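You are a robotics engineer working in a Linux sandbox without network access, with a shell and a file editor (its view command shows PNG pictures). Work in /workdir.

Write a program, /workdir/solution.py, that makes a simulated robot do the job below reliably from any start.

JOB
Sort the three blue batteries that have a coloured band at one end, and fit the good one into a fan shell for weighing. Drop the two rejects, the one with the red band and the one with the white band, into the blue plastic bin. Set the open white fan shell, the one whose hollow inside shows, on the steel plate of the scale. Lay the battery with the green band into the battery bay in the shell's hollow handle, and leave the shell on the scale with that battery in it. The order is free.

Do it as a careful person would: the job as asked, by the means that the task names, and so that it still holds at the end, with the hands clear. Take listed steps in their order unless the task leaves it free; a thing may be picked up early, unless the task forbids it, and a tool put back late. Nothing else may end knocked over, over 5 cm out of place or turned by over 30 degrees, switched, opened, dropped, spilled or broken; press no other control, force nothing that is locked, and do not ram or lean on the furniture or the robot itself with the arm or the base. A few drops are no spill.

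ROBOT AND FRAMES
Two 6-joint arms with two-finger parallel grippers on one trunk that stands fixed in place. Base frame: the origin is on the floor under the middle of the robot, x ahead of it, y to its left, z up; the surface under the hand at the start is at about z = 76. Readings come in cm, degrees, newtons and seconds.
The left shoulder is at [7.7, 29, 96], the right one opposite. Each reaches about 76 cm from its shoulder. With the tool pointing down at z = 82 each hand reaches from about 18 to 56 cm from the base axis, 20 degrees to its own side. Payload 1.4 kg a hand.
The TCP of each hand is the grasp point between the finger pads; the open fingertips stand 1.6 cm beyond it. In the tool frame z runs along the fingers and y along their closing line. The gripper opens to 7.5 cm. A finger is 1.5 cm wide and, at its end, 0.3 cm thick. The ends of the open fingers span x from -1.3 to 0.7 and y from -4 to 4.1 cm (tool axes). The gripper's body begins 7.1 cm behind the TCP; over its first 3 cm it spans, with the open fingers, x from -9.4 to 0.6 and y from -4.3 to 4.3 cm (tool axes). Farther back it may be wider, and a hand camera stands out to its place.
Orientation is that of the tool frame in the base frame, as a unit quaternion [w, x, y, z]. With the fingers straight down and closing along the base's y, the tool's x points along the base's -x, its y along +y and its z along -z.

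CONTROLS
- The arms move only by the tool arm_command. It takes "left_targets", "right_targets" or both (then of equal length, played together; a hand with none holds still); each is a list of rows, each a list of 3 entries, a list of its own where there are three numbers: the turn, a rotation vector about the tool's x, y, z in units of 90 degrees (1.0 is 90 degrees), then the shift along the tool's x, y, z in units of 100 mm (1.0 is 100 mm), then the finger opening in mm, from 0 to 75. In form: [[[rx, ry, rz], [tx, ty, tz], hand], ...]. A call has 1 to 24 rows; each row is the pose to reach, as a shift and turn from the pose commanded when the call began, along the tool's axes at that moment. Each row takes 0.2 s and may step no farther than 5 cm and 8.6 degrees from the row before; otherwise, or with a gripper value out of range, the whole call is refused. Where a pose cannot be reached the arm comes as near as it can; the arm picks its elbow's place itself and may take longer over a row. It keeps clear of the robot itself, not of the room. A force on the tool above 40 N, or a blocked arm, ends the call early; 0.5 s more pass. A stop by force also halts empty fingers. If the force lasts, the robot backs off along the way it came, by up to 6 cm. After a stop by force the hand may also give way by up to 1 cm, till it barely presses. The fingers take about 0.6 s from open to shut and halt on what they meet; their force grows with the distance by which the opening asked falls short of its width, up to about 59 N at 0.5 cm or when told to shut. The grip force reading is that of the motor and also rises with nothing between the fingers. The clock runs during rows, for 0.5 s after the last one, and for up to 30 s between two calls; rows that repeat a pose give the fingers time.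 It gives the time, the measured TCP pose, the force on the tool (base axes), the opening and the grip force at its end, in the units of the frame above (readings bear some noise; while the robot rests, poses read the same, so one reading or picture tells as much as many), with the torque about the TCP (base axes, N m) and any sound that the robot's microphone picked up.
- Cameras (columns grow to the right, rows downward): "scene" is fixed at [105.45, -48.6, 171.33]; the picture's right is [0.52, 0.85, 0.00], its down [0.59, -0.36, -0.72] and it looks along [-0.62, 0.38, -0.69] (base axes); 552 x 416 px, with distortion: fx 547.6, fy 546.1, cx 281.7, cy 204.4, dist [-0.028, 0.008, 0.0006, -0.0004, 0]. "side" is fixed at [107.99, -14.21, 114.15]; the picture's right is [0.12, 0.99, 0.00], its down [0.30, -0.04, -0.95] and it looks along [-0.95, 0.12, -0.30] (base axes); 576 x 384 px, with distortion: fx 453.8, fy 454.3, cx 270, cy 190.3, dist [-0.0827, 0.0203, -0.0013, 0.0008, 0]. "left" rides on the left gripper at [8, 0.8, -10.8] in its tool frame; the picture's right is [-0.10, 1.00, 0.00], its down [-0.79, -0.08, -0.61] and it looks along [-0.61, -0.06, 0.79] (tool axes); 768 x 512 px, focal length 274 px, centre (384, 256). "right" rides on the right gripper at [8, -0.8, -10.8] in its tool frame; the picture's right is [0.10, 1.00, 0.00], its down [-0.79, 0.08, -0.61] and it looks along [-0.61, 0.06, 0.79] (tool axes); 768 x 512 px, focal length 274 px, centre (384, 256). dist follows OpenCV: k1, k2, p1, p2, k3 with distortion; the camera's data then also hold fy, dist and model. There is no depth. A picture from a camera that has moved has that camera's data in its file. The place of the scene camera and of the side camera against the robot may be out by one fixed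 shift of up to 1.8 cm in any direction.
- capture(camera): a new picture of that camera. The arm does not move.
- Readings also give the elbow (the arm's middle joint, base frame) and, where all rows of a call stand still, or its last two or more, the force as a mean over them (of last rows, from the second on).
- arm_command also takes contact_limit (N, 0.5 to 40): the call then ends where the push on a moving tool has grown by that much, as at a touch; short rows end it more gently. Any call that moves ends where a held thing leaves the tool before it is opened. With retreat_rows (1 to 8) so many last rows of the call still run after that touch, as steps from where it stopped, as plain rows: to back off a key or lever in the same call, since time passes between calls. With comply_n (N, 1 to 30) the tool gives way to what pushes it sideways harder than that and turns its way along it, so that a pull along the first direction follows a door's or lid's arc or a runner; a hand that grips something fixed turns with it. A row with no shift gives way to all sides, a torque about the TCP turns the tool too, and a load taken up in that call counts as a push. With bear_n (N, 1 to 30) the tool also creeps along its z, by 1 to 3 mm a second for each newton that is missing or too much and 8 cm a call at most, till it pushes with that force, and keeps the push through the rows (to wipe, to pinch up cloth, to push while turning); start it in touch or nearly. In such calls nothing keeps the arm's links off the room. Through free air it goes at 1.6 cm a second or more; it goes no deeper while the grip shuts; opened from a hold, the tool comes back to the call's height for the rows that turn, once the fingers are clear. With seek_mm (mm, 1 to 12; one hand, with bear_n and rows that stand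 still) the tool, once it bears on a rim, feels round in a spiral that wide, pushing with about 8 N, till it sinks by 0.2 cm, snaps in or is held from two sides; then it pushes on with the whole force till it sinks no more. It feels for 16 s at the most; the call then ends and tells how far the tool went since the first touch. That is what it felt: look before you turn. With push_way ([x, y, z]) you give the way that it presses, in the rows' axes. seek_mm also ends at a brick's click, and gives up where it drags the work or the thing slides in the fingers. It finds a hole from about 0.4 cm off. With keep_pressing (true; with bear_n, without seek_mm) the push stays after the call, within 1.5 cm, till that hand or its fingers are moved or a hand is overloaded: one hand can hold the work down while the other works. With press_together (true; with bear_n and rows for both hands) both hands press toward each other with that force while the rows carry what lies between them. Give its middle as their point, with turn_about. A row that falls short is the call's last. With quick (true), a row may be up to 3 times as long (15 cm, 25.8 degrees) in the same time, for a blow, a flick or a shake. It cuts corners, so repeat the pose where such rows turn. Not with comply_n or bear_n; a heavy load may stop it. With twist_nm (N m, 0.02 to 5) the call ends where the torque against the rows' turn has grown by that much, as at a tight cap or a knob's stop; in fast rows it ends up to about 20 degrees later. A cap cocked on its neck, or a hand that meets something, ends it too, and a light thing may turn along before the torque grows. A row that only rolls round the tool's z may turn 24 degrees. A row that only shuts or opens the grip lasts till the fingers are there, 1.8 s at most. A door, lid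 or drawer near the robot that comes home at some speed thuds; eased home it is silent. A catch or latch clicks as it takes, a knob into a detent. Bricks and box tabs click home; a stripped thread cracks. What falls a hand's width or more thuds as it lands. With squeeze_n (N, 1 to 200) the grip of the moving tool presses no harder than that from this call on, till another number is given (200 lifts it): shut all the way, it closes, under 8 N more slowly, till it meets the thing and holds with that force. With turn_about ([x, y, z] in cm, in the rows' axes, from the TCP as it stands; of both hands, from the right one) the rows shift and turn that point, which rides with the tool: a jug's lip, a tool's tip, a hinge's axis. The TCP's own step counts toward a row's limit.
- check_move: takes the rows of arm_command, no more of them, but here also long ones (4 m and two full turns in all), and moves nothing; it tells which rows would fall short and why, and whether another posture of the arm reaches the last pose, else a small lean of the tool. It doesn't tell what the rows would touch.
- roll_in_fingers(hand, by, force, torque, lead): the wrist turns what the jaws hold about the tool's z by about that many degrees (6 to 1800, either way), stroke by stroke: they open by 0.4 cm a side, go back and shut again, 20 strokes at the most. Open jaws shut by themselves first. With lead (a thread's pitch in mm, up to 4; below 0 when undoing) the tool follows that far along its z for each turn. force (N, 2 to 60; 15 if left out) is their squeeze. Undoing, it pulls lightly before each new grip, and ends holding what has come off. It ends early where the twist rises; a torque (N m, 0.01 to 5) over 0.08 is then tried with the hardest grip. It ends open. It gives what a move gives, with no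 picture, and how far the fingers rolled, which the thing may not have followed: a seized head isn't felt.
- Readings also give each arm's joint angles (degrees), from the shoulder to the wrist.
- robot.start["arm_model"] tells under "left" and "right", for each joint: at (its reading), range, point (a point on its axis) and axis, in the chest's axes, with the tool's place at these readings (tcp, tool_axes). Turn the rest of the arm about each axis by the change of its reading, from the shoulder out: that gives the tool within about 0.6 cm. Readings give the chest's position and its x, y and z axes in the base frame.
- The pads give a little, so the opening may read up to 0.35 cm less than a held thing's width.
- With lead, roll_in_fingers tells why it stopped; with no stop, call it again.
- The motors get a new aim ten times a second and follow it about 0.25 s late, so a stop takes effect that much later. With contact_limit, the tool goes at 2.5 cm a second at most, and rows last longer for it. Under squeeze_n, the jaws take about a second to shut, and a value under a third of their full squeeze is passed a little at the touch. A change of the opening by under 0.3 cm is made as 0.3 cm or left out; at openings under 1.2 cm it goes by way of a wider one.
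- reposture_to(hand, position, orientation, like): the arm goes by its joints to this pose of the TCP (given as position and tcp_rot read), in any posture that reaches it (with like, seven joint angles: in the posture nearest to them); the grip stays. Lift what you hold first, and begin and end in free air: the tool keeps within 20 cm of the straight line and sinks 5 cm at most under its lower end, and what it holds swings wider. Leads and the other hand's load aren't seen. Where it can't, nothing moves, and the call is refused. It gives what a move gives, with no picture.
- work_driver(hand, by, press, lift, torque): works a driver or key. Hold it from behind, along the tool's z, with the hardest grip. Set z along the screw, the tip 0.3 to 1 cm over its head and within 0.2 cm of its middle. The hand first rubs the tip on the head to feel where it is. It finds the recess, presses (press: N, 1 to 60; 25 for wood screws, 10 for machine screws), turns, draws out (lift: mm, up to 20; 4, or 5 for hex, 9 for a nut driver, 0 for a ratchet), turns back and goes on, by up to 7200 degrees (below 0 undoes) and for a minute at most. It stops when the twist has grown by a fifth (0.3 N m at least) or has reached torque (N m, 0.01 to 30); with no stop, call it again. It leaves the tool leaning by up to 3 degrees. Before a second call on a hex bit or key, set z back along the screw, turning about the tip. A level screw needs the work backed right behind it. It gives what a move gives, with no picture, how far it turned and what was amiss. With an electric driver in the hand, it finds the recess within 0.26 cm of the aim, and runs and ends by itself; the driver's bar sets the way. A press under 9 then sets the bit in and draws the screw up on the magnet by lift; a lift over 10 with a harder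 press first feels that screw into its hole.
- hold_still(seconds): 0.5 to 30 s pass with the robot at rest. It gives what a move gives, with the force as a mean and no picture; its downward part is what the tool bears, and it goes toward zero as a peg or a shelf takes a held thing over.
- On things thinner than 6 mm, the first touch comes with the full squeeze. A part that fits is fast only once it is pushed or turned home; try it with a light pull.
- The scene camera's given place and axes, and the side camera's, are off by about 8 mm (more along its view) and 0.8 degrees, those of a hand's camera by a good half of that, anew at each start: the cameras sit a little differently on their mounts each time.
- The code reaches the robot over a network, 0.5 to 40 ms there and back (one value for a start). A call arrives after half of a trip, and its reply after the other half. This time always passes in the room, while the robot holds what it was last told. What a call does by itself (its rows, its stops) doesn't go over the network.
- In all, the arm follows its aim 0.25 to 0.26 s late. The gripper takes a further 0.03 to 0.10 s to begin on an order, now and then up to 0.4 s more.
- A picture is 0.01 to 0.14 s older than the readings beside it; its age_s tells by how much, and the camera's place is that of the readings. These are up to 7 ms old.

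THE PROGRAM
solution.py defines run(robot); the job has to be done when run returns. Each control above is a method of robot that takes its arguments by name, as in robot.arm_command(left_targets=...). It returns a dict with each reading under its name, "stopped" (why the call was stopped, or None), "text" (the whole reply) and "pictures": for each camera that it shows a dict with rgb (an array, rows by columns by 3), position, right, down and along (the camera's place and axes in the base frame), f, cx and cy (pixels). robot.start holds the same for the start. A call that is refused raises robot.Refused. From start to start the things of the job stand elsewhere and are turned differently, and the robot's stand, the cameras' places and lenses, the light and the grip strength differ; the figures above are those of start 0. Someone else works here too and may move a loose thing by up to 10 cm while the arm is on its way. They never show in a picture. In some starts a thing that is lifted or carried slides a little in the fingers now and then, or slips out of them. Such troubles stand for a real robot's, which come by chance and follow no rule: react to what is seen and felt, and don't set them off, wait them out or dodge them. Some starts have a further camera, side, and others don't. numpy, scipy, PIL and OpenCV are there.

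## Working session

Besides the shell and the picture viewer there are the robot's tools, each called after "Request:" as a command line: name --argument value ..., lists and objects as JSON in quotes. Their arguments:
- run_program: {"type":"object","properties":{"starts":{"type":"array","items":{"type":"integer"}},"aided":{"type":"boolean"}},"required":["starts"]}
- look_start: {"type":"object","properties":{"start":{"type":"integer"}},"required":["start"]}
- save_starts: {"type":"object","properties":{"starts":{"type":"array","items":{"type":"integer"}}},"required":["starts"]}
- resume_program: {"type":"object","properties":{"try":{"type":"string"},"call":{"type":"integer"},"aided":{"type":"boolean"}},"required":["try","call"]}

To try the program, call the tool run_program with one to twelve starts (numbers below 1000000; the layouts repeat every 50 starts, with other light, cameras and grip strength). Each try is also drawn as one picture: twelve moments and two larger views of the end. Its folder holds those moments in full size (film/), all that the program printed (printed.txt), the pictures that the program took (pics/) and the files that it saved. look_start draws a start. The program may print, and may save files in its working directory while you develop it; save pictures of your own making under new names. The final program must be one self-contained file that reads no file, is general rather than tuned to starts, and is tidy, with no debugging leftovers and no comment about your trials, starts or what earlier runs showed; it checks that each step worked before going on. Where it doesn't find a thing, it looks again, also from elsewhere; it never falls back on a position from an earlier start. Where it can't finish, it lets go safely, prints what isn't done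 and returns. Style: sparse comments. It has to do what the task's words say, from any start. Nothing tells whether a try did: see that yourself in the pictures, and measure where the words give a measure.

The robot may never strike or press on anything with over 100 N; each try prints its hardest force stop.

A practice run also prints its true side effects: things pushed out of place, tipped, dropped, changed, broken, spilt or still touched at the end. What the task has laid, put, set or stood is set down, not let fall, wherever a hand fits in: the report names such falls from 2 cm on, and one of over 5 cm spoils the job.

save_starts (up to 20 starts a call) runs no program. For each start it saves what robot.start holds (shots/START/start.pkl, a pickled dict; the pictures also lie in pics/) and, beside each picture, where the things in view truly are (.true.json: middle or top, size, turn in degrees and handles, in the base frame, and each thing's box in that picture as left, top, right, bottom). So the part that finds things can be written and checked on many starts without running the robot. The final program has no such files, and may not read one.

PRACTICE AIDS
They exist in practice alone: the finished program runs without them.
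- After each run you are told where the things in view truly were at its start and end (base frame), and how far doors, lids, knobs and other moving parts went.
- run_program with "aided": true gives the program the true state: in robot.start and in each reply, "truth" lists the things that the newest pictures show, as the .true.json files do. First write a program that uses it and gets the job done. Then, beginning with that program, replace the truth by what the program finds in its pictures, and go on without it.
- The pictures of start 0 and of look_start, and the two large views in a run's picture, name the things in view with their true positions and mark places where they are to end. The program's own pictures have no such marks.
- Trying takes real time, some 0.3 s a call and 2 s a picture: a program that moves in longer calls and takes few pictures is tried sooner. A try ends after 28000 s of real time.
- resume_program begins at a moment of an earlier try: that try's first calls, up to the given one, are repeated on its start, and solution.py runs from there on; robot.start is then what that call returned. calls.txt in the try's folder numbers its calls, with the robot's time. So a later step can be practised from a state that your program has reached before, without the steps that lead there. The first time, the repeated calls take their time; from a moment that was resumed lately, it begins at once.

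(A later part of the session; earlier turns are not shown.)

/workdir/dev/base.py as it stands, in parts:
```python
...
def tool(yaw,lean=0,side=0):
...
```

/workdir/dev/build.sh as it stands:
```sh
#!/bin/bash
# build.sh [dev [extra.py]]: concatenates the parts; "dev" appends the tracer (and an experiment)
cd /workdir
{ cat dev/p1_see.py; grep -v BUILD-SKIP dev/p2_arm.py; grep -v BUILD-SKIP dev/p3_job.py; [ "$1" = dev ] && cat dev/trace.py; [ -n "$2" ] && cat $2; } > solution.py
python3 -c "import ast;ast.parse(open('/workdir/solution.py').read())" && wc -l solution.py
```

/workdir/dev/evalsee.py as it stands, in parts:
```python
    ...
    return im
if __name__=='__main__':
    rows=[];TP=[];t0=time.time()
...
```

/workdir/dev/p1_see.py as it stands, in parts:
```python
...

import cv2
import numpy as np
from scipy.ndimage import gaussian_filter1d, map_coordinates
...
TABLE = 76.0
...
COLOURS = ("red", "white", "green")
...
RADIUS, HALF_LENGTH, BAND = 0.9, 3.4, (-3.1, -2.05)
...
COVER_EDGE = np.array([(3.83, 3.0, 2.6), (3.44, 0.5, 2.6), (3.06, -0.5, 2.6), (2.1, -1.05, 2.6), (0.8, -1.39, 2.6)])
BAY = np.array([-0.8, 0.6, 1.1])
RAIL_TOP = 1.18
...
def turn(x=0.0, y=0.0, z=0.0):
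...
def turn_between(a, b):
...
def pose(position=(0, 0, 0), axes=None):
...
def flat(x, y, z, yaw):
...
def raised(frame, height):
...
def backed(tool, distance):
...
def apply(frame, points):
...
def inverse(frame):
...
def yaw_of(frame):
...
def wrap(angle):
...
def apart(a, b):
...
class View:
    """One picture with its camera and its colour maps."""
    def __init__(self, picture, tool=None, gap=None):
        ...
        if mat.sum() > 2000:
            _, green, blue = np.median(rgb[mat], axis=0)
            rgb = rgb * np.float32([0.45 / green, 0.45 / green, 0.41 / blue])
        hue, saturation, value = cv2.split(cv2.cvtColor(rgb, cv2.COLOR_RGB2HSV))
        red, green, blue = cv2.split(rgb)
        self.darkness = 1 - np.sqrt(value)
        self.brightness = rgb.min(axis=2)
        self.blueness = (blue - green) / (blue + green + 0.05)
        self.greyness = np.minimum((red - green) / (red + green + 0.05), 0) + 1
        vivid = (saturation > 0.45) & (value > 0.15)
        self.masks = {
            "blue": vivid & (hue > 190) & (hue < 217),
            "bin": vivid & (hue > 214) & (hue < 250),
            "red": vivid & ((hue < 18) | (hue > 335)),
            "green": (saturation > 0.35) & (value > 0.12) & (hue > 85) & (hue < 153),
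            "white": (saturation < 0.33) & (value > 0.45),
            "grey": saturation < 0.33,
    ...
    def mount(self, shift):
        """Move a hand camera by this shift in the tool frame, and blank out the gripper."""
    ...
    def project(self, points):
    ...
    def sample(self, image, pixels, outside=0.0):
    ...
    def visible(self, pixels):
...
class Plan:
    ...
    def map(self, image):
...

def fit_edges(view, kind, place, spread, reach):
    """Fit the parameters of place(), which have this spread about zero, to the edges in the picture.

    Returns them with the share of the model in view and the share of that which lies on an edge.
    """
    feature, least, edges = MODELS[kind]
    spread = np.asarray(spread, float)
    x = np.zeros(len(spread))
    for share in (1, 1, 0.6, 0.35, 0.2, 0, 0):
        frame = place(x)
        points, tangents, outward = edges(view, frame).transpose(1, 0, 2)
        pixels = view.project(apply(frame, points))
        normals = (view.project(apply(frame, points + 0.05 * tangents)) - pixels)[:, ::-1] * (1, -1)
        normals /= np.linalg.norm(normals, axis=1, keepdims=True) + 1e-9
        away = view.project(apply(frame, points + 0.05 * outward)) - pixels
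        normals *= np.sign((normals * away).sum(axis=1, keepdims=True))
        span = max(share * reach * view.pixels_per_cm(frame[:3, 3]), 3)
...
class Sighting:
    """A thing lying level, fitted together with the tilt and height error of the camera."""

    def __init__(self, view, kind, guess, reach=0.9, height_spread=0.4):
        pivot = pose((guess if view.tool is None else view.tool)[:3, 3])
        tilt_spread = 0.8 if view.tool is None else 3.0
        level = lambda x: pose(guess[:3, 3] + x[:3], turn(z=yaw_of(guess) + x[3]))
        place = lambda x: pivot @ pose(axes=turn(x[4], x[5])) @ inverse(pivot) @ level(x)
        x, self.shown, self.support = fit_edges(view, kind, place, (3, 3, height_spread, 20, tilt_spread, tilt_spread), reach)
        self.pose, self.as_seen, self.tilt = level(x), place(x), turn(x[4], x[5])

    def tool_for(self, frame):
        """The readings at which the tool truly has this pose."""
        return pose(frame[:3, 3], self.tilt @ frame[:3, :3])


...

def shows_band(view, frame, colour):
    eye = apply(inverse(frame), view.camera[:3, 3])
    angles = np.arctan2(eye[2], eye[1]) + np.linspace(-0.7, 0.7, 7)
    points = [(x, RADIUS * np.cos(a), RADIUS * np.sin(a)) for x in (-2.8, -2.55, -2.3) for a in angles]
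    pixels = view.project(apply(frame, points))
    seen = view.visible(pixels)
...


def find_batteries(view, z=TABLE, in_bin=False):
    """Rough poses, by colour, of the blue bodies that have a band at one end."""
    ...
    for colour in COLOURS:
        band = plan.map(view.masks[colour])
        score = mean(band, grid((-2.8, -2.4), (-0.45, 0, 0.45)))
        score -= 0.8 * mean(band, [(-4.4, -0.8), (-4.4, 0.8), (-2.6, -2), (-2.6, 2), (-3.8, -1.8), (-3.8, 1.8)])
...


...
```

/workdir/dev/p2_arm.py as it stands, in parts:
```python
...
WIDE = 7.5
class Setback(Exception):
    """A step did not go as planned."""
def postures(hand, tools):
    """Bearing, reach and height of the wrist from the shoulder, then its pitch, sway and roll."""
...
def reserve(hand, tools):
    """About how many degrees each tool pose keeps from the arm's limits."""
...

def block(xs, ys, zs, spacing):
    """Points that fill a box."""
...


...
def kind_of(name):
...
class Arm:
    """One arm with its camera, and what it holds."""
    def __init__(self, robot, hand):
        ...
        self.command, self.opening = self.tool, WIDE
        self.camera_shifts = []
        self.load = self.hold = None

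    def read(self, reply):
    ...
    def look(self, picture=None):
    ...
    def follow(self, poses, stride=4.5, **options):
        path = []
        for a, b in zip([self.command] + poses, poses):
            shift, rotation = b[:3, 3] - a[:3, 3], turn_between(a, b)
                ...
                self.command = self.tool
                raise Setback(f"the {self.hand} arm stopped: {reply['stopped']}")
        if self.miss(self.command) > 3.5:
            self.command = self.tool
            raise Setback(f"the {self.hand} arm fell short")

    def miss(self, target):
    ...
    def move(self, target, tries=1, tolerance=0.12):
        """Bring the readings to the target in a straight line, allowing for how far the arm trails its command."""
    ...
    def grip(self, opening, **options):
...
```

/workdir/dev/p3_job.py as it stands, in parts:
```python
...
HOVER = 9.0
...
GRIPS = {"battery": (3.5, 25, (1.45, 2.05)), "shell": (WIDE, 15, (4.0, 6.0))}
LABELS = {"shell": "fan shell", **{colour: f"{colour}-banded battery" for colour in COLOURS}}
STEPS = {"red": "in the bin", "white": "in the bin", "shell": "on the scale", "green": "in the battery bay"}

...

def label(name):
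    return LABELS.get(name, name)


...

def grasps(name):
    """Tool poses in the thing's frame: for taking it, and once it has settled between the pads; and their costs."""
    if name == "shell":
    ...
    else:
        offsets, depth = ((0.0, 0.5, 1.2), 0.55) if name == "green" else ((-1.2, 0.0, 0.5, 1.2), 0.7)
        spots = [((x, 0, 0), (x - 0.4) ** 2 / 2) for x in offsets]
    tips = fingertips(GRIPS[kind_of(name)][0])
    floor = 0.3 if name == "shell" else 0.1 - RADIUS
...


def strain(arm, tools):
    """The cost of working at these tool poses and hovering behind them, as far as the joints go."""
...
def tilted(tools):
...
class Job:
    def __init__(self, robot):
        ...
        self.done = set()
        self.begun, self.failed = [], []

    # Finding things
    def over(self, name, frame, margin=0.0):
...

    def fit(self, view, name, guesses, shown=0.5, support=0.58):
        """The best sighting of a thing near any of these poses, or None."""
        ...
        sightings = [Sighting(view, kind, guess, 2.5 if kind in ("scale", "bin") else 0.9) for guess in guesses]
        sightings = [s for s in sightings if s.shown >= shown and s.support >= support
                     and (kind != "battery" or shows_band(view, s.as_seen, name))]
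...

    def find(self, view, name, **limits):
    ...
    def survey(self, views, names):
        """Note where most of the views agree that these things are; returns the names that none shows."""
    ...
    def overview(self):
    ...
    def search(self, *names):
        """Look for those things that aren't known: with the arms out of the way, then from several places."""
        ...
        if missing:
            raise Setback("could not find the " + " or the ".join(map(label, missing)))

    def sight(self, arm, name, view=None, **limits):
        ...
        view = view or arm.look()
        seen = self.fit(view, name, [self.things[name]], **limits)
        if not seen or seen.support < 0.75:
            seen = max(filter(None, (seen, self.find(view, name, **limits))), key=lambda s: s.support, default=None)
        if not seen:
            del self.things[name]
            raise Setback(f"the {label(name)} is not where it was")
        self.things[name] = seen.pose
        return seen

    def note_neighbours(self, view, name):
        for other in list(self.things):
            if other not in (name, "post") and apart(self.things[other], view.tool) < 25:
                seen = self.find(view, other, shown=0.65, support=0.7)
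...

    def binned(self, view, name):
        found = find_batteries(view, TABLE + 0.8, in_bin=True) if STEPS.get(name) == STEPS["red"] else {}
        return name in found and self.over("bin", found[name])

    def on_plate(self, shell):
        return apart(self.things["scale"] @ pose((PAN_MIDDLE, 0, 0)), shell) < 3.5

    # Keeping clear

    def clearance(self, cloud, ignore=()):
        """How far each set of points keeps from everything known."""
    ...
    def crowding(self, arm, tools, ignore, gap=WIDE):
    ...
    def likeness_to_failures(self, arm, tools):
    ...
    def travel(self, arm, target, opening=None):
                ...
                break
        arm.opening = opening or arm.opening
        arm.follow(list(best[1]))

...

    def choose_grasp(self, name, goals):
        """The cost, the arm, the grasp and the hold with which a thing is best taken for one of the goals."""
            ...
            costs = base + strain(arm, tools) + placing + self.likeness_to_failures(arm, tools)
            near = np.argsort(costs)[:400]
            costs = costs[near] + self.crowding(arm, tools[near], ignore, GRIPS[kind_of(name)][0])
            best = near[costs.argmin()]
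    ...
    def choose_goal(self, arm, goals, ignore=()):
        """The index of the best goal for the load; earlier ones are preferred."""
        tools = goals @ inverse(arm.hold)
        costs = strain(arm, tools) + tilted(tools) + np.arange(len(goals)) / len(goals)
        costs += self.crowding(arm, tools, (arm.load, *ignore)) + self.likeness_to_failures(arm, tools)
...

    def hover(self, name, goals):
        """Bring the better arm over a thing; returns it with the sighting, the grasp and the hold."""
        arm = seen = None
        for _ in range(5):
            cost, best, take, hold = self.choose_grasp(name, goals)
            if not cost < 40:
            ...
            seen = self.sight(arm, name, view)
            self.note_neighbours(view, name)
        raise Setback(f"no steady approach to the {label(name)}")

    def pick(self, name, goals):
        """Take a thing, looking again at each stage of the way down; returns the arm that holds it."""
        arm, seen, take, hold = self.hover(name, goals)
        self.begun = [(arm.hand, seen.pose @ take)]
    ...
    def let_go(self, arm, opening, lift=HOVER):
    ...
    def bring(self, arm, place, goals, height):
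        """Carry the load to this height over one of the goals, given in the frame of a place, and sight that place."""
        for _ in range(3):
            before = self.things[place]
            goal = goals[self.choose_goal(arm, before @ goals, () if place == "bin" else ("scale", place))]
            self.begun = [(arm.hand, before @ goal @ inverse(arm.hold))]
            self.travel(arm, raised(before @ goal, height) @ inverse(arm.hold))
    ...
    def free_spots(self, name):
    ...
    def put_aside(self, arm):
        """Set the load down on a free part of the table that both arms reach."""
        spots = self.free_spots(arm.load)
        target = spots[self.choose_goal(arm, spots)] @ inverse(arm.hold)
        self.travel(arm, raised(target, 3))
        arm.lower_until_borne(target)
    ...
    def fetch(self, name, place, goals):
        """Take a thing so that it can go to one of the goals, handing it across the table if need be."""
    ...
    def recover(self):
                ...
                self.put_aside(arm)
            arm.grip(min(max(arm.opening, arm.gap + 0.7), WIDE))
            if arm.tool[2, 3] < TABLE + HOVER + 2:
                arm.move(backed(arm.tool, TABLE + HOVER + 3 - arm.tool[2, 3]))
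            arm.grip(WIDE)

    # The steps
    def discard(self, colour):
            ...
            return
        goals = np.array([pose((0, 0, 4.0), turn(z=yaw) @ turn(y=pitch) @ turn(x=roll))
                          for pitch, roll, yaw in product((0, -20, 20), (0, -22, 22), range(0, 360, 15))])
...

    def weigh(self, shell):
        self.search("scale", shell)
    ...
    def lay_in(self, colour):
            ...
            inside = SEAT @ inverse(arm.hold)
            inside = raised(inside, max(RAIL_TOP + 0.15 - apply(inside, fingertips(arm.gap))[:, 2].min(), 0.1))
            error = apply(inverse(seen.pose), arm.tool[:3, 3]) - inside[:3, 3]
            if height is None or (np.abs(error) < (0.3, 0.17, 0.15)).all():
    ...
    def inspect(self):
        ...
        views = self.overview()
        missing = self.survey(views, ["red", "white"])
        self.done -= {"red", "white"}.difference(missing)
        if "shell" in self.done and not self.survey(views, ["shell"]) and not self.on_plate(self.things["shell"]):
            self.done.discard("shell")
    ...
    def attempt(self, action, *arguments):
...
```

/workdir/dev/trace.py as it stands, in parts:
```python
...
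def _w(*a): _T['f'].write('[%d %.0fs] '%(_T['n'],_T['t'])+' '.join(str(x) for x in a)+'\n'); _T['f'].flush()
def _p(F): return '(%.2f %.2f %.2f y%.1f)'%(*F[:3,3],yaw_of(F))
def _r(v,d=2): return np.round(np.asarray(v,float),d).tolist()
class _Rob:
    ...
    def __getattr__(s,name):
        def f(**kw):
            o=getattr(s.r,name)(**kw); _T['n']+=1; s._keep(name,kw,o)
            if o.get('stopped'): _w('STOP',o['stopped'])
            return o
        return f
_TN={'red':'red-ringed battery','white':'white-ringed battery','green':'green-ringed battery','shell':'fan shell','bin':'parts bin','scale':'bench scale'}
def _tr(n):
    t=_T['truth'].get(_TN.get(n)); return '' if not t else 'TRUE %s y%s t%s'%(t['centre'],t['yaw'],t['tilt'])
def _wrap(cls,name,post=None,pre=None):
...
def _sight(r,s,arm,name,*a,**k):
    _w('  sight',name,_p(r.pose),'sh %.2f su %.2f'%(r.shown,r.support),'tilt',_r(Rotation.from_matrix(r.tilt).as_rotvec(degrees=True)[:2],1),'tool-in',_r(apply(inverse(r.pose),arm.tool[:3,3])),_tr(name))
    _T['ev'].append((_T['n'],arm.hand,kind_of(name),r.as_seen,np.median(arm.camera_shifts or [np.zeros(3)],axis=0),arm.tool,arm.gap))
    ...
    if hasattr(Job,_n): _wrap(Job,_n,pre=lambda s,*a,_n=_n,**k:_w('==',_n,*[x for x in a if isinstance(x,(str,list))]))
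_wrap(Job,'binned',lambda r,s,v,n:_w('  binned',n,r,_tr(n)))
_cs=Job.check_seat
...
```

View /workdir/dev/a.png

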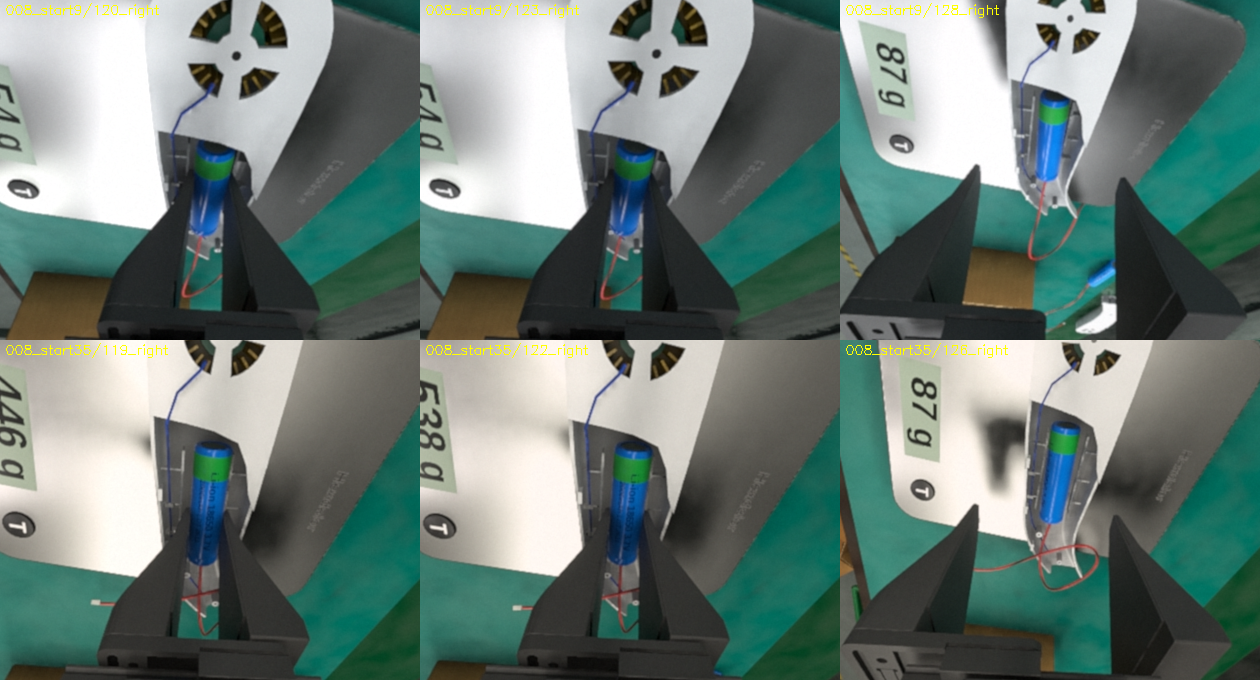

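```bash
cd /workdir; for s in 9 35 8 12 17 21 6; do echo start $s; grep -n -A1 -E "survey \[\('(white|red)|binned|SETBACK" runs/008_start$s/trace.txt | grep -E "survey|binned|SETBACK" | cut -c1-140 | awk '!s[substr($0,index($0,"]"))]++' | head -7; done; sed -n '/== inspect/,$p' runs/008_start35/trace.txt | cut -c1-150 | grep -v -E "grip|==" | head -16
```

```text
start 9
25:[23 30s]   binned red True TRUE [47.5, 24.8, 77.3] y10.0 t45
48:[44 54s]   binned white True TRUE [48.2, 22.3, 77.3] y174.0 t30
114:[113 130s] survey [('white', '(47.56 -24.53 78.85 y101.0)')] missing ['red']
115-[113 130s] survey [('shell', '(46.71 -21.15 77.53 y98.1)')] missing []
130:[126 145s] SETBACK in discard : the fingers did not get round the white-banded battery
140:[135 162s] SETBACK in sight : the white-banded battery is not where it was
149:[145 173s] survey [('white', '(46.46 -25.27 78.83 y99.4)')] missing []
start 35
28:[26 41s]   binned red True TRUE [51.0, 23.4, 77.3] y82.0 t55
53:[49 64s]   binned white True TRUE [48.5, 22.2, 77.7] y-74.0 t60
119:[112 138s] survey [('white', '(37.00 -25.63 78.79 y105.7)')] missing ['red']
120-[112 138s] survey [('shell', '(41.78 -22.89 77.66 y98.7)')] missing []
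134:[122 152s] SETBACK in move : the right arm fell short
152:[137 171s] SETBACK in sight : the white-banded battery is not where it was
165:[150 185s]   binned white True TRUE [48.8, 21.2, 77.3] y-65.0 t90
start 8
23:[21 31s]   binned red True TRUE [46.4, 30.7, 77.3] y114.0 t29
44:[39 58s]   binned white False TRUE [44.2, 28.8, 77.3] y108.0 t35
105:[103 128s] survey [('white', '(35.20 -24.97 78.81 y107.1)')] missing ['red']
106-[103 128s] survey [] missing ['shell']
132:[126 166s] SETBACK in discard : the fingers did not get round the white-banded battery
155:[146 206s] SETBACK in move : the right arm fell short
176:[165 244s] SETBACK in sight : the white-banded battery is not where it was
start 12
28:[26 41s]   binned red True TRUE [45.6, 31.1, 77.3] y64.0 t4
49:[46 68s]   binned white True TRUE [44.2, 33.0, 78.3] y111.0 t61
118:[113 140s] survey [('white', '(37.84 -18.58 78.65 y-73.4)')] missing ['red']
119-[113 140s] survey [('shell', '(36.26 -22.72 77.99 y-62.4)')] missing []
124:[113 140s] SETBACK in discard : the white-banded battery is out of reach
150:[132 162s] survey [('white', '(37.84 -18.53 78.64 y-73.2)')] missing ['red']
151-[132 162s] survey [('shell', '(36.26 -22.72 78.00 y-62.4)')] missing []
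start 17
25:[24 33s]   binned red True TRUE [45.2, 24.4, 77.3] y161.0 t56
48:[45 57s]   binned white True TRUE [45.4, 27.4, 77.3] y-14.0 t45
106:[105 126s] survey [('white', '(46.98 -21.61 78.67 y93.6)')] missing ['red']
107-[105 126s] survey [] missing ['shell']
115:[109 133s] SETBACK in sight : the white-banded battery is not where it was
124:[119 144s] survey [('white', '(53.22 -16.75 78.59 y-92.9)')] missing []
127:[119 144s] SETBACK in discard : the white-banded battery is out of reach
start 21
25:[23 30s]   binned red True TRUE [56.0, 27.3, 77.3] y111.0 t63
50:[49 58s]   binned white True TRUE [53.8, 26.8, 78.2] y74.0 t61
72:[70 84s] SETBACK in sight : the fan shell is not where it was
80:[77 97s] SETBACK in travel : the left arm fell short
92:[89 108s]   binned shell False TRUE [42.0, -16.9, 79.1] y-60.0 t0
164:[157 193s] survey [('white', '(42.07 -20.50 78.74 y107.0)')] missing ['red']
165-[157 193s] survey [('shell', '(42.41 -18.43 77.55 y100.3)')] missing []
start 6
25:[23 29s]   binned red True TRUE [46.5, 30.0, 77.3] y-37.0 t41
49:[47 64s]   binned white True TRUE [47.6, 32.0, 78.2] y-79.0 t24
116:[113 137s] survey [('white', '(37.78 -26.42 78.81 y96.2)')] missing ['red']
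117-[113 137s] survey [('shell', '(38.06 -24.89 77.81 y93.6)')] missing []
136:[130 167s] SETBACK in discard : the white-banded battery is not properly between the fingers
155:[150 196s] SETBACK in move : the left arm fell short
171:[161 210s] SETBACK in discard : the white-banded battery is out of reach
[108 138s]  travel right (29.00 -40.00 100.00 y160.0) lean -0 side 0 off [-0.2, 0.0, -0.5]
[112 138s] survey [('white', '(37.00 -25.63 78.79 y105.7)')] missing ['red']
[112 138s] survey [('shell', '(41.78 -22.89 77.66 y98.7)')] missing []
[112 138s] survey [('green', '(41.39 -23.19 78.66 y-85.6)')] missing []
[112 138s] grasp white right cost 17.5 (1.72 0.12 1.10 y-2.8) lean 25 side 6 at (37.00 -25.63 78.79 y105.7)
[113 144s]  travel right (34.57 -20.58 88.00 y102.9) lean 25 side 6 off [0.1, -0.1, 0.3]
[114 144s]   sight white (43.93 -27.02 78.68 y106.5) sh 1.00 su 0.83 tilt [5.2, 1.6] tool-in [8.75, 7.08, 9.58] TRUE [48.8, 21.2, 77.3] y-65.0 t90
[114 144s] grasp white right cost 11.6 (-0.63 -0.05 0.99 y1.7) lean 30 side -3 at (43.93 -27.02 78.68 y106.5)
[115 147s]  travel right (43.27 -23.18 87.45 y108.3) lean 30 side -3 off [-0.0, 0.1, 0.2]
[116 147s]   sight white (42.54 -27.89 78.67 y99.7) sh 1.00 su 0.87 tilt [7.7, 1.3] tool-in [4.6, -1.49, 8.93] TRUE [48.8, 21.2, 77.3] y-65.0 t90
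[116 147s] grasp white right cost 8.9 (1.67 -0.00 1.00 y-0.0) lean 25 side 0 at (42.54 -27.89 78.67 y99.7)
[117 149s]    move (42.11 -25.37 82.54 y99.7) err [-0.01, -0.03, -0.24] trail [0.05, -0.04, 0.09] F [-2.9, -1.1, 0.9]
[118 149s]   sight white (42.19 -26.30 78.30 y100.2) sh 1.00 su 0.87 tilt [7.2, 1.3] tool-in [0.9, -0.07, 4.0] TRUE [48.8, 21.2, 77.3] y-65.0 t90
[120 151s]    move (41.88 -24.57 79.59 y100.2) err [0.75, -0.4, 1.77] trail [-1.52, 0.93, -2.97] F [-2.0, -3.0, 16.0]
[121 151s]   sight white (42.74 -26.00 78.47 y100.3) sh 1.00 su 0.89 tilt [7.8, 1.4] tool-in [1.03, -0.07, 2.89] TRUE [48.8, 21.2, 77.3] y-65.0 t90
[122 152s] SETBACK in move : the right arm fell short
```

```bash
cd /workdir; python3 - <<'EOF'
import pickle,glob,collections,re
log,ev=pickle.load(open('runs/008_start0/log.pkl','rb')); print(log[53][2]['text'][-330:]); print([k for k in log[53][2]])
print([(j['range']) for j in log[0][2]['arm_model']['right']['joints']] if 'joints' in log[0][2]['arm_model']['right'] else log[0][2]['arm_model']['right'].keys())
c=collections.Counter()
for f in glob.glob('runs/008*/log.pkl'):
    log,_=pickle.load(open(f,'rb'))
    for n,kw,o in log[1:]:
        if n=='arm_command':
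            for l in o['text'].split('\n'):
                if not re.match(r'(t:|left_|right_|chest|truth)',l): c[re.sub(r'-?[\d.]+','#',l)[:230]]+=1
for k,v in c.most_common(12): print(v,k)
EOF
python3 dev/mont.py dev/a.png 2 0.8 120,0,650,420 $(ls runs/008_start8/pics/*left.png | sed -n '13,14p')
```

```text
17.3, 103.61]
right hand out of reach, approached as far as the arm can: row 3 (row 3: the arm can't take that pose from this posture; short by 0.9 cm and 0.0 degrees)
right joints allow a turn about the tool's z of: [0.0, -80.0]
chest position: [-0.01, -0.01, 96.0]
chest axes: [[1.0, 0.0, 0.0], [0.0, 1.0, 0.0], [0.0, 0.0, 1.0]]
['stopped', 'text', 't', 'left_position', 'left_tcp_rot', 'left_force', 'left_wrist_torque', 'left_finger_gap', 'left_finger_force', 'left_joint angles', 'left_elbow', 'right_position', 'right_tcp_rot', 'right_force', 'right_wrist_torque', 'right_finger_gap', 'right_finger_force', 'right_joint angles', 'right_elbow', 'right hand out of reach, approached as far as the arm can', "right joints allow a turn about the tool's z of", 'chest position', 'chest axes', 'truth', 'pictures']
dict_keys(['at', 'range', 'point', 'axis', 'slides', 'tcp', 'tool_axes'])
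513 right joints allow a turn about the tool's z of: [#, #]
441 left joints allow a turn about the tool's z of: [#, #]
6 right hand out of reach, approached as far as the arm can: row # (row #: joint # at its end (# is at the shoulder); short by # cm and # degrees)
5 right hand out of reach, approached as far as the arm can: row # (row #: the arm can't take that pose from this posture; short by # cm and # degrees)
3 left hand out of reach, approached as far as the arm can: row # (row #: the arm can't take that pose from this posture; short by # cm and # degrees)
1 left hand out of reach, approached as far as the arm can: row # (row #: the arm is stretched; short by # cm and # degrees)
1 stopped in row # (right hand): the held thing left the tool; the commanded pose is now the measured one
1 stops so far: #
1 stopped in row # (right hand): the arm was blocked; the commanded pose is now the measured one
1 left hand out of reach, approached as far as the arm can: row # (row #: joint # at its end (# is at the shoulder); short by # cm and # degrees)
```

View /workdir/dev/a.png

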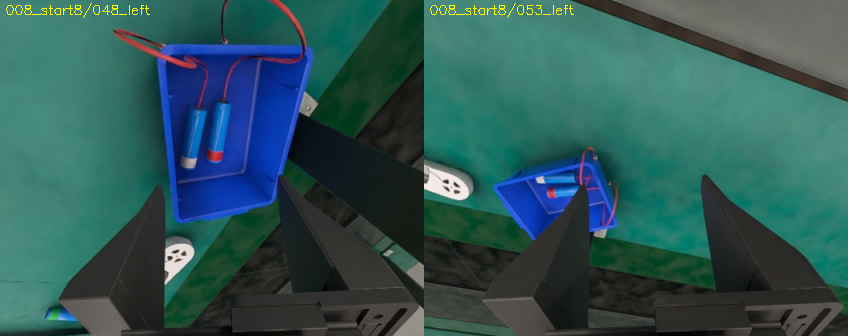

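```bash
cd /workdir; python3 - <<'EOF'
import pickle,glob,re
for f in sorted(glob.glob('runs/008*/log.pkl')):
    log,_=pickle.load(open(f,'rb'))
    for i,(n,kw,o) in enumerate(log):
        m=re.search(r'(left|right) hand out of reach.*?: (row.*)',o['text'])
        if m and ('joint' in m[2] or 'stretched' in m[2]): print(f[5:-8],i,m[2][:110],o[m[1]+'_joint angles'])
print(log[0][2]['arm_model']['right']['range'])
EOF
```

```text
008_start0 79 row 2 (row 2: joint 4 at its end (1 is at the shoulder); short by 0.9 cm and 0.0 degrees) [27.1, 73.2, 0.0, 18.0, 85.3, 88.1, -36.5]
008_start0 102 row 3 (row 3: joint 4 at its end (1 is at the shoulder); short by 1.5 cm and 0.0 degrees) [27.6, 69.6, 0.0, 16.3, 85.8, 85.4, -34.8]
008_start0 117 row 3 (row 3: joint 4 at its end (1 is at the shoulder); short by 0.9 cm and 0.0 degrees) [27.4, 73.6, 0.0, 15.2, 86.2, 87.1, -35.8]
008_start0 171 row 4 (row 4: joint 4 at its end (1 is at the shoulder); short by 1.7 cm and 0.0 degrees) [26.7, 74.9, 0.0, 14.6, 88.2, 87.1, -35.6]
008_start0 176 row 2 (row 2: joint 4 at its end (1 is at the shoulder); short by 1.3 cm and 0.0 degrees) [26.7, 74.3, 0.0, 15.3, 89.9, 87.1, -35.6]
008_start21 90 row 9 (row 9: joint 4 at its end (1 is at the shoulder); short by 0.7 cm and 1.0 degrees) [33.4, 50.0, 0.0, 41.1, 87.9, 90.8, -5.0]
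008_start21 100 row 9 (row 9: joint 4 at its end (1 is at the shoulder); short by 1.0 cm and 2.0 degrees) [33.2, 49.4, 0.0, 42.4, 83.5, 89.8, -4.8]
008_start6 144 row 1 (row 1: the arm is stretched; short by 0.5 cm and 1.0 degrees) [61.3, 77.9, 0.0, 18.4, 56.1, 83.9, -26.5]
[[-148.0, 173.0], [-88.0, 118.0], [0.0, 0.0], [2.0, 175.0], [-88.0, 88.0], [2.0, 178.0], [-118.0, 118.0]]
```

```bash
cd /workdir/dev; cat > ed.py <<'EOF'
class Ed:
    def __init__(s,f): s.f='/workdir/dev/'+f; s.s=open(s.f).read()
    def __call__(s,a,b=''):
        assert s.s.count(a)==1,(s.s.count(a),a[:80]); s.s=s.s.replace(a,b); open(s.f,'w').write(s.s)
    def between(s,a,z,b):
        assert s.s.count(a)==1,(s.s.count(a),a[:80]); i=s.s.index(a); j=s.s.index(z,i+len(a)); s.s=s.s[:i]+b+s.s[j:]; open(s.f,'w').write(s.s)
EOF
python3 - <<'EOF'
from ed import Ed
e=Ed('p1_see.py')
e('BAY = np.array([-0.8, 0.6, 1.1])','BAY = np.array([-0.8, 0.6, 1.25])')
e('def fit_edges(view, kind, place, spread, reach):','def fit_edges(view, kind, place, spread, reach, start=0.0):')
e('    x = np.zeros(len(spread))\n','    x = np.zeros(len(spread)) + start\n')
e.between('    def __init__(self, view, kind, guess, reach=0.9','    def tool_for','''    def __init__(self, view, kind, guess, tilt=(0, 0)):
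        pivot = pose((guess if view.tool is None else view.tool)[:3, 3])
        tilt_spread = 0.8 if view.tool is None else 3.0
        level = lambda x: pose(guess[:3, 3] + x[:3], turn(z=yaw_of(guess) + x[3]))
        place = lambda x: pivot @ pose(axes=turn(x[4], x[5])) @ inverse(pivot) @ level(x)
        x, self.shown, self.support = fit_edges(view, kind, place, (3, 3, 0.4, 20, tilt_spread, tilt_spread),
                                                2.5 if kind in ("scale", "bin") else 0.9, np.r_[0, 0, 0, 0, tilt])
        self.pose, self.as_seen, self.tilt = level(x), place(x), x[4:]

''')
e('return pose(frame[:3, 3], self.tilt @ frame[:3, :3])','return pose(frame[:3, 3], turn(*self.tilt) @ frame[:3, :3])')
e.between('def shows_band(view, frame, colour):','def find_batteries','''def battery_skin(view, frame, xs, angles):
    """Pixels on a battery's surface, by place along it and by angle from the side that faces the camera."""
    eye = apply(inverse(frame), view.camera[:3, 3])
    x, angle = np.meshgrid(xs, np.arctan2(eye[2], eye[1]) + np.radians(angles), indexing="ij")
    return view.project(apply(frame, np.dstack([x, RADIUS * np.cos(angle), RADIUS * np.sin(angle)])))


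def shows_band(view, frame, colour):
    """Whether this band is at one end, and the battery stops at the other."""
    band = battery_skin(view, frame, (-2.8, -2.55, -2.3), np.linspace(-40, 40, 7))
    end_shows = apply(inverse(frame), view.camera[:3, 3])[0] > HALF_LENGTH
    beyond = battery_skin(view, frame, (3.8, 4.0, 4.2), np.linspace(-30, 30, 5) + 180 * end_shows)
    seen = view.visible(band)
    return (seen.sum() >= 4 and view.sample(view.masks["grey" if colour == "white" else colour], band[seen]).mean() > 0.3
            and view.sample(view.masks["blue"] | view.masks["green"] & (view.greenness > 0.2), beyond).mean() < 0.5)


def leads_across(view, frame):
    """The places along a battery's sleeve where a lead lies on it."""
    xs = np.arange(BAND[1] + 0.4, HALF_LENGTH - 0.3, 0.05)
    pixels = battery_skin(view, frame, xs, np.linspace(-45, 45, 7))
    lead = (view.sample(view.greyness, pixels) > 0.7) & (view.sample(view.brightness, pixels) < 0.3) & view.visible(pixels)
    return xs[lead.any(axis=1)] if lead.any(axis=0).sum() >= 4 else []


''')
e('''        self.greyness =''','''        self.greenness = (green - blue) / (green + 0.05)
        self.greyness =''')
e('''        band = plan.map(view.masks[colour])
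''','''        band = plan.map(view.masks["grey"] & (view.brightness > 0.2) if in_bin and colour == "white" else view.masks[colour])
''')
e('import cv2\n','import cv2\n')

e=Ed('p2_arm.py')
e('''def block(xs, ys, zs, spacing):''','''def within_reach(hand, tool):
    """The tool pose, leaned outward or rolled back as little as it takes for the arm to reach it."""
    if reserve(hand, tool[None])[0] > 1:
        return tool
    heading = turn(z=postures(hand, tool[None])[0, 0])
    changes = sorted(product(range(20), range(-9, 10, 3)), key=lambda change: change[0] + abs(change[1]))
    options = np.array([pose(tool[:3, 3], heading @ turn(y=-lean) @ heading.T @ tool[:3, :3] @ turn(z=roll))
                        for lean, roll in changes])
    reachable = reserve(hand, options) > 1
    if not reachable.any():
        raise Setback(f"the {hand} arm cannot reach that pose")
    return options[reachable.argmax()]


def block(xs, ys, zs, spacing):''')
e('''        path = []
        for a, b in zip([self.command] + poses, poses):''','''        poses, path = [within_reach(self.hand, frame) for frame in poses], []
        for a, b in zip([self.command] + poses, poses):''')
e('''                raise Setback(f"the {self.hand} arm stopped: {reply['stopped']}")
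''','''                raise Setback(f"the {self.hand} arm stopped: {reply['stopped']}")
            if "out of reach" in reply["text"] and self.miss(self.command) > 1:
                self.command = self.tool
''')
e('''        if self.miss(self.command) > 3.5:''','''        if self.miss(path[-1]) > 4:''')
e('''        self.camera_shifts = []
''','''        self.camera_shifts, self.tilt = [], np.zeros(2)
''')

e=Ed('p3_job.py')
e('''def label(name):''','''class Pinned(Setback):
    """A lead lies across the battery, so another one should go first."""


def label(name):''')
e('def grasps(name):','def grasps(name, leads):')
e('''        offsets, depth = ((0.0, 0.5, 1.2), 0.55) if name == "green" else ((-1.2, 0.0, 0.5, 1.2), 0.7)
        spots = [((x, 0, 0), (x - 0.4) ** 2 / 2) for x in offsets]
''','''        offsets, depth = ((-0.5, 0.0, 0.5, 1.2, 2.0), 0.65) if name == "green" else ((-2.0, -1.2, 0.0, 0.5, 1.2, 2.0), 0.7)
        spots = [((x, 0, 0), (x - 0.4) ** 2 / 2 + 6 * np.exp(-(np.subtract(leads, x) / 1.5) ** 2).max(initial=0))
                 for x in offsets]
''')
e('''        self.begun, self.failed = [], []
''','''        self.seen_in_bin = set()
        self.postponed = {}
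        self.begun, self.failed = [], []
''')
e.between('    def fit(self, view, name, guesses','        sightings = [s for','''    def fit(self, view, name, guesses, tilt=(0, 0), shown=0.5, support=0.58):
        """The best sighting of a thing near any of these poses, or None."""
        kind = kind_of(name)
        sightings = [Sighting(view, kind, guess, tilt) for guess in guesses]
''')
e('''        seen = self.fit(view, name, [self.things[name]], **limits)
        if not seen or seen.support < 0.75:
            seen = max(filter(None, (seen, self.find(view, name, **limits))), key=lambda s: s.support, default=None)
''','''        seen = self.fit(view, name, [self.things[name]], arm.tilt, **limits)
        if not seen or seen.support < 0.75:
            others = self.fit(view, name, [self.things[name]], **limits), self.find(view, name, **limits)
            seen = max(filter(None, (seen, *others)), key=lambda s: s.support, default=None)
''')
e('''        self.things[name] = seen.pose
        return seen
''','''        self.things[name], arm.tilt = seen.pose, seen.tilt
        return seen
''')
e('''            if other not in (name, "post") and apart''','''            if other not in (name, "post", *self.done) and apart''')
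e.between('    def binned(self, view, name):','    def on_plate','''    def binned(self, view, name):
        """Whether the picture shows this reject in the bin; if so its place is noted."""
        found = find_batteries(view, TABLE + 0.6, in_bin=True).get(name) if name in REJECTS else None
        if found is None or not self.over("bin", found):
            return False
        self.things[name] = found
        self.seen_in_bin.add(name)
        return True

''')
e('''STEPS = {''','''REJECTS = ("red", "white")
STEPS = {''')
e('''        arm.opening = opening or arm.opening
''','''        if np.linalg.norm(turn_between(arm.command, target)) > 40:
            arm.tilt = np.zeros(2)
        arm.opening = opening or arm.opening
''')
e('''    def choose_grasp(self, name, goals):''','''    def choose_grasp(self, name, goals, leads):''')
e('grasps(name)\n','grasps(name, leads)\n')
e('''            near = np.argsort(costs)[:400]
            costs = costs[near] + self.crowding(arm, tools[near], ignore, GRIPS''','''            costs -= 1.5 * (np.linalg.norm(tools[:, :3, :3] - arm.tool[:3, :3], axis=(1, 2)) < 0.6) * (apart(tools[0], arm.tool) < 8)
            near = np.argsort(costs)[:400]
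            costs = costs[near] + self.crowding(arm, tools[near], ignore, GRIPS''')
e.between('''        costs = strain(arm, tools) + tilted(tools) + np.arange''','''    def hover''','''        costs = strain(arm, tools) + tilted(tools) + np.arange(len(goals)) / len(goals) + self.likeness_to_failures(arm, tools)
        near = np.argsort(costs)[:400]
        costs = costs[near] + self.crowding(arm, tools[near], (arm.load, *ignore))
        if not costs.min() < 40:
            raise Setback(f"the {label(arm.load)} cannot be put there with this grip")
        return goals[near[costs.argmin()]]

''')
e('"""The index of the best goal for the load; earlier ones are preferred."""','"""The best goal for the load; earlier ones are preferred."""')
e('''        arm = seen = None
        for _ in range(5):
            cost, best, take, hold = self.choose_grasp(name, goals)''','''        arm, seen, leads = None, None, []
        for _ in range(5):
            cost, best, take, hold = self.choose_grasp(name, goals, leads)''')
e('''            self.note_neighbours(view, name)
''','''            self.note_neighbours(view, name)
            leads = leads_across(view, seen.as_seen) if name in COLOURS else []
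            if len(leads) and not self.waits(name):
                self.postponed[name] = self.done - {"shell"}
                raise Pinned(f"a lead lies across the {label(name)}")
''')
e('''    def hover(self''','''    def waits(self, name):
        """Whether a battery was put off and no other has been taken away since."""
        return self.postponed.get(name) == self.done - {"shell"}

    def hover(self''')
e('''            goal = goals[self.choose_goal(arm, before @ goals, () if place == "bin" else ("scale", place))]
''','''            goal = inverse(before) @ self.choose_goal(arm, before @ goals, () if place == "bin" else ("scale", place))
''')
e('''        spots = self.free_spots(arm.load)
        target = spots[self.choose_goal(arm, spots)] @ inverse(arm.hold)
''','''        target = self.choose_goal(arm, self.free_spots(arm.load)) @ inverse(arm.hold)
''')
e.between('''        goals = np.array([pose((0, 0, 4.0)''','''    def weigh''','''        turns = np.array([pose((0, 0, 2.2 + abs(pitch) / 20), turn(z=yaw) @ turn(y=pitch) @ turn(x=roll))
                          for pitch, roll, yaw in product((0, -20, 20), (0, -22, 22), range(0, 360, 15))])
        goals = np.array([pose((x, y, 0)) @ frame for frame in turns for x, y in ((0, 0), (0, 2), (0, -2), (3, 0), (-3, 0))])
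        arm = self.fetch(colour, "bin", turns)
        seen, goal = self.bring(arm, "bin", goals, 8.5)
        target = flat(*seen.pose[:2, 3], TABLE, yaw_of(seen.pose)) @ goal @ inverse(arm.hold)
        arm.move(raised(target, 7.5))
        arm.move(target, tries=2, tolerance=0.6)
        self.let_go(arm, 3.2, 12)
        del self.things[colour]
        if not self.binned(arm.look(), colour) and not self.survey(self.overview(), [colour]):
            raise Setback(f"the {label(colour)} did not stay in the bin")

''')
e('min(), 0.1))\n            error','min(), 0.35))\n            error')
e('''        missing = self.survey(views, ["red", "white"])
        self.done -= {"red", "white"}.difference(missing)
''','')
e.between('''        for _ in range(3):
            for name, _ in product(STEPS''','''def run''','''        tries = dict.fromkeys(STEPS, 0)
        while True:
            ready = [name for name in STEPS
                     if name not in self.done and tries[name] < 7 and (name != "green" or "shell" in self.done)]
            if not ready:
                finished = set(self.done)
                self.attempt(self.inspect)
                if self.done == finished:
                    return
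                continue
            name = min(ready, key=lambda name: (self.waits(name), tries[name] // 3))
            tries[name] += 1
            if self.attempt(actions[name], name):
                self.done.add(name)
            elif not any(self.attempt(self.recover) for _ in range(3)):
                return


''')
e('''        self.seen_in_bin.add(name)
''','')
e('''        self.seen_in_bin = set()
''','')
e('''class Pinned(Setback):
    """A lead lies across the battery, so another one should go first."""


''','')
e('raise Pinned(','raise Setback(')
e('''            arm.grip(min(max(arm.opening, arm.gap + 0.7), WIDE))
            if arm.tool[2, 3] < TABLE + HOVER + 2:
                arm.move(backed(arm.tool, TABLE + HOVER + 3 - arm.tool[2, 3]))
            arm.grip(WIDE)
''','''            if arm.opening < arm.gap + 0.5 < WIDE:
                arm.grip(min(arm.gap + 1, WIDE))
            if arm.tool[2, 3] < TABLE + HOVER:
                arm.move(backed(arm.tool, TABLE + HOVER + 2 - arm.tool[2, 3]))
            if arm.opening < WIDE:
                arm.grip(WIDE)
''')
e=Ed('trace.py')
e("_r(Rotation.from_matrix(r.tilt).as_rotvec(degrees=True)[:2],1)","_r(r.tilt,1)")
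e("_wrap(Job,'binned',lambda r,s,v,n:_w('  binned',n,r,_tr(n)))","_wrap(Job,'binned',lambda r,s,v,n:_w('  binned',n,r,_p(s.things[n]) if r else '',_tr(n)))")
e("            if o.get('stopped'): _w('STOP',o['stopped'])\n","            if o.get('stopped'): _w('STOP',o['stopped'])\n            for l in o['text'].split('\\n'):\n                if 'out of reach' in l or 'sound' in l: _w('NOTE',l)\n")
EOF
cd ..; cat > dev/data.py <<'EOF'
import pickle,glob,sys,cv2,json; sys.path.insert(0,'/workdir/dev')
from p3_job import *
TN={'red':'red-ringed battery','white':'white-ringed battery','green':'green-ringed battery','shell':'fan shell','bin':'parts bin','scale':'bench scale'}
class R: pass
def frames(run):
    """yields (call, file, camera, view-maker, truth-so-far, gap)"""
    log,ev=pickle.load(open(f'{run}/log.pkl','rb')); files={c:sorted(glob.glob(f'{run}/pics/*_{c}.png')) for c in('left','right','scene','side')}; k={c:0 for c in files}
    r=R(); r.start=log[0][2]; arms={h:Arm(r,h) for h in('left','right')}; truth={}
    sh={h:next((e[4] for e in ev[::-1] if e[1]==h),np.zeros(3)) for h in arms}
    for n,(name,kw,o) in enumerate(log):
        if 'left_position' in o:
            for a in arms.values(): a.read(o)
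        for t in o.get('truth',[]): truth[t['name']]=t
        for c,p in o['pictures'].items():
            f=files[c][k[c]]; k[c]+=1
            def mk(f=f,p=p,c=c,T=arms[c].tool if c in arms else None,g=arms[c].gap if c in arms else None):
                v=View({**p,'rgb':cv2.imread(f)[...,::-1]},T,g)
                if T is not None: v.mount(sh[c])
                return v
            yield n,f,c,mk,dict(truth),(arms[c].gap if c in arms else None),{e[2]:e[3] for e in ev if e[0]==n}
EOF
cat > dev/t_leads.py <<'EOF'
from data import *
for run in sys.argv[1:]:
    out=[]
    for n,f,c,mk,tr,gap,ev in frames(run):
        if 'battery' in ev and gap>7 and n<100:
            v=mk(); F=ev['battery']; L=leads_across(v,F); col=[k for k in COLOURS if shows_band(v,F,k)]
            out.append('%s %s %s'%(f[-14:-4].strip('/'),col,np.round(L[[0,-1]],1) if len(L) else ''))
    print(run[5:],*out,sep=' | ')
EOF
python3 dev/t_leads.py runs/008_start*; dev/build.sh dev
```

```text
008_start0 | s/004_left ['red']  | s/030_left ['white'] [0.7 2.3]
008_start12 | s/004_left ['red']  | s/008_left ['red']  | s/035_left ['white']  | 089_right ['green'] 
008_start17 | s/004_left ['red']  | s/032_left ['white']  | 087_right ['green'] 
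008_start21 | s/004_left ['red']  | s/030_left ['white'] 
008_start35 | s/004_left ['red']  | s/008_left ['red']  | s/034_left ['white']  | 089_right ['green'] [-1.6  3.1] | 093_right ['green'] [-1.6  3.1]
008_start6 | s/004_left ['red']  | s/031_left ['white']  | s/035_left ['white']  | 089_right ['green'] 
008_start8 | s/004_left ['red']  | s/029_left ['white']  | 087_right ['green'] 
008_start9 | s/004_left ['red']  | s/030_left ['white']  | 089_right ['green'] 
1218 solution.py
```

```bash
cd /workdir; python3 dev/mont.py dev/a.png 3 1.2 230,80,580,380 runs/008_start35/pics/{004_left,089_right,093_right}.png runs/008_start6/pics/{004_left,031_left,089_right}.png
```

```text
(no output)
```

View /workdir/dev/a.png

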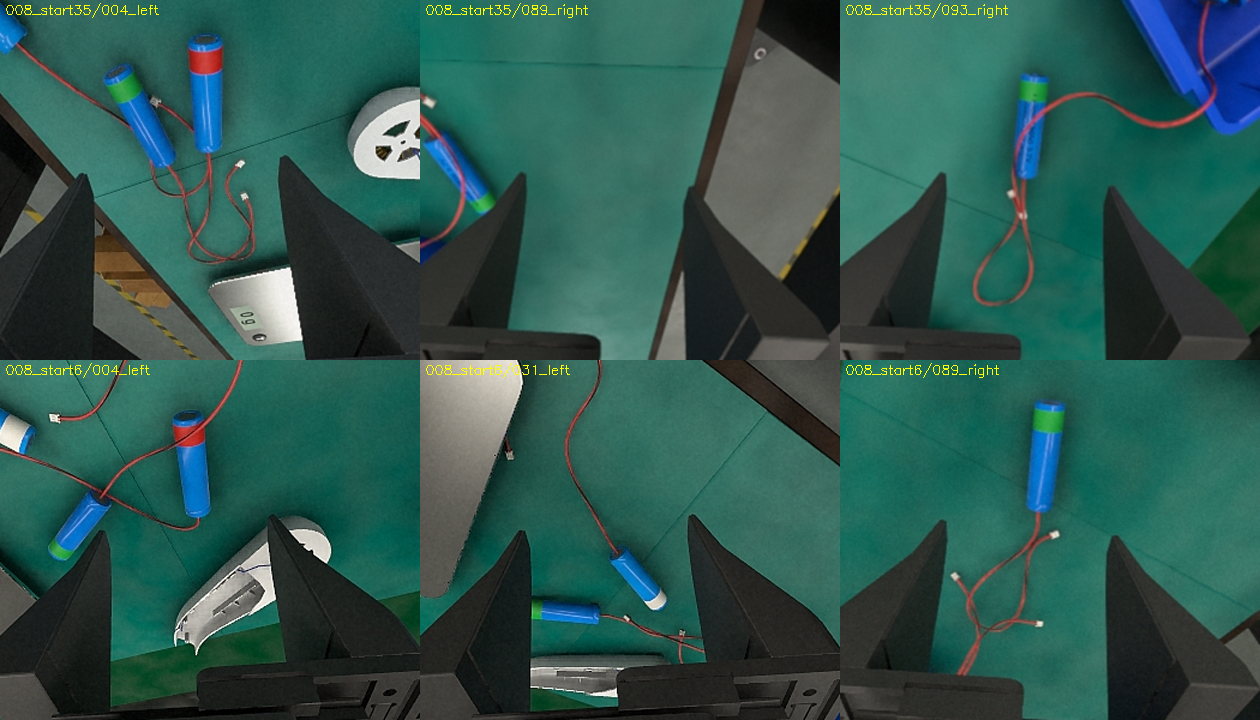

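```bash
cd /workdir/dev; python3 - <<'EOF'
from ed import Ed
e=Ed('p3_job.py')
e('''        views = self.overview()
        if "shell" in''','''        views = self.overview()
        for colour in self.done.intersection(REJECTS):
            if not any(self.binned(view, colour) for view in views) and not self.survey(views, [colour]):
                self.done.discard(colour)
        if "shell" in''')
EOF
cat > t_find.py <<'EOF'
from data import *
from collections import Counter
import re
from multiprocessing import Pool
def one(run):
    C=Counter(); bad=[]
    for n,f,c,mk,tr,gap,ev in frames(run):
        if gap is not None and gap<7: continue
        v=mk()
        if c in('left','right') and v.tool[2,3]<88: continue
        j=Job.__new__(Job); j.things={k:flat(*tr[TN[k]]['centre'][:2],TABLE,tr[TN[k]]['yaw']+90) for k in('scale','bin') if TN[k] in tr}
        for name in('red','white','green','shell'):
            if TN[name] not in tr: continue
            t=tr[TN[name]]; T=flat(*t['centre'],t['yaw']); s=j.find(v,name,shown=0.6); inbin=j.over('bin',T)
            if s and (apart(s.pose,T)>4.5 or abs(wrap(yaw_of(s.pose)-t['yaw']))>20): C[name,'FALSE']+=1; bad.append((f[5:],name,s.pose[:3,3].round(1).tolist(),round(yaw_of(s.pose)),round(s.support,2),t['centre'],t['yaw']))
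            elif not inbin and c in('scene','side'): C[name,c,'scale' if j.over('scale',T) else 'table',bool(s)]+=1
            if name in REJECTS:
                b=j.binned(v,name)
                if inbin or b: C[name,'bin',c,'true' if inbin else 'FALSE',b]+=1
                if b and not inbin: bad.append((f[5:],name,'binned'))
    return C,bad
if __name__=='__main__':
    C=Counter()
    for c,bad in Pool(2).map(one,sys.argv[1:]):
        C+=c
        for b in bad[:4]: print(*b)
    print('; '.join('%s %d'%(' '.join(map(str,k)),v) for k,v in sorted(C.items(),key=str)))
EOF
cd ..; time python3 dev/t_find.py runs/008_start*
```

```text
008_start0/pics/027_left.png white binned
008_start12/pics/132_side.png white [37.8, -18.6, 78.7] -73 0.7 [44.2, 33.0, 78.3] 111.0
008_start12/pics/153_side.png white [37.8, -18.5, 78.6] -73 0.7 [44.2, 33.0, 78.3] 111.0
008_start12/pics/174_side.png white [38.0, -15.2, 76.9] -72 0.74 [44.2, 33.0, 78.3] 111.0
008_start35/pics/130_side.png white [37.0, -25.6, 78.8] 106 0.76 [48.8, 21.2, 77.3] -65.0
008_start6/pics/164_left.png white [35.0, -19.5, 79.0] -87 0.74 [47.6, 32.0, 78.2] -79.0
008_start8/pics/000_side.png white [18.3, 20.3, 76.9] -101 1.0 [21.7, 16.8, 76.9] -105.0
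008_start8/pics/132_right.png white [35.9, -24.0, 78.6] 106 1.0 [44.2, 28.8, 77.3] 108.0
008_start8/pics/167_right.png white [34.3, -24.5, 78.7] 103 1.0 [44.2, 28.8, 77.3] 108.0
green scene scale True 24; green scene table False 12; green scene table True 10; green side scale False 11; green side scale True 13; green side table False 16; green side table True 6; red bin left true False 14; red bin left true True 51; red bin right true False 58; red bin scene true False 10; red bin scene true True 28; red bin side true False 38; red scene table True 8; red side table False 2; red side table True 6; shell scene scale False 18; shell scene scale True 7; shell scene table False 5; shell scene table True 16; shell side scale False 13; shell side scale True 12; shell side table False 6; shell side table True 15; white FALSE 8; white bin left FALSE True 1; white bin left true False 21; white bin left true True 36; white bin right true False 56; white bin right true True 2; white bin scene true False 5; white bin scene true True 33; white bin side true False 13; white bin side true True 25; white scene table False 1; white scene table True 7; white side table False 1; white side table True 6
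real	0m35.693s
user	1m8.084s
sys	0m0.718s
```

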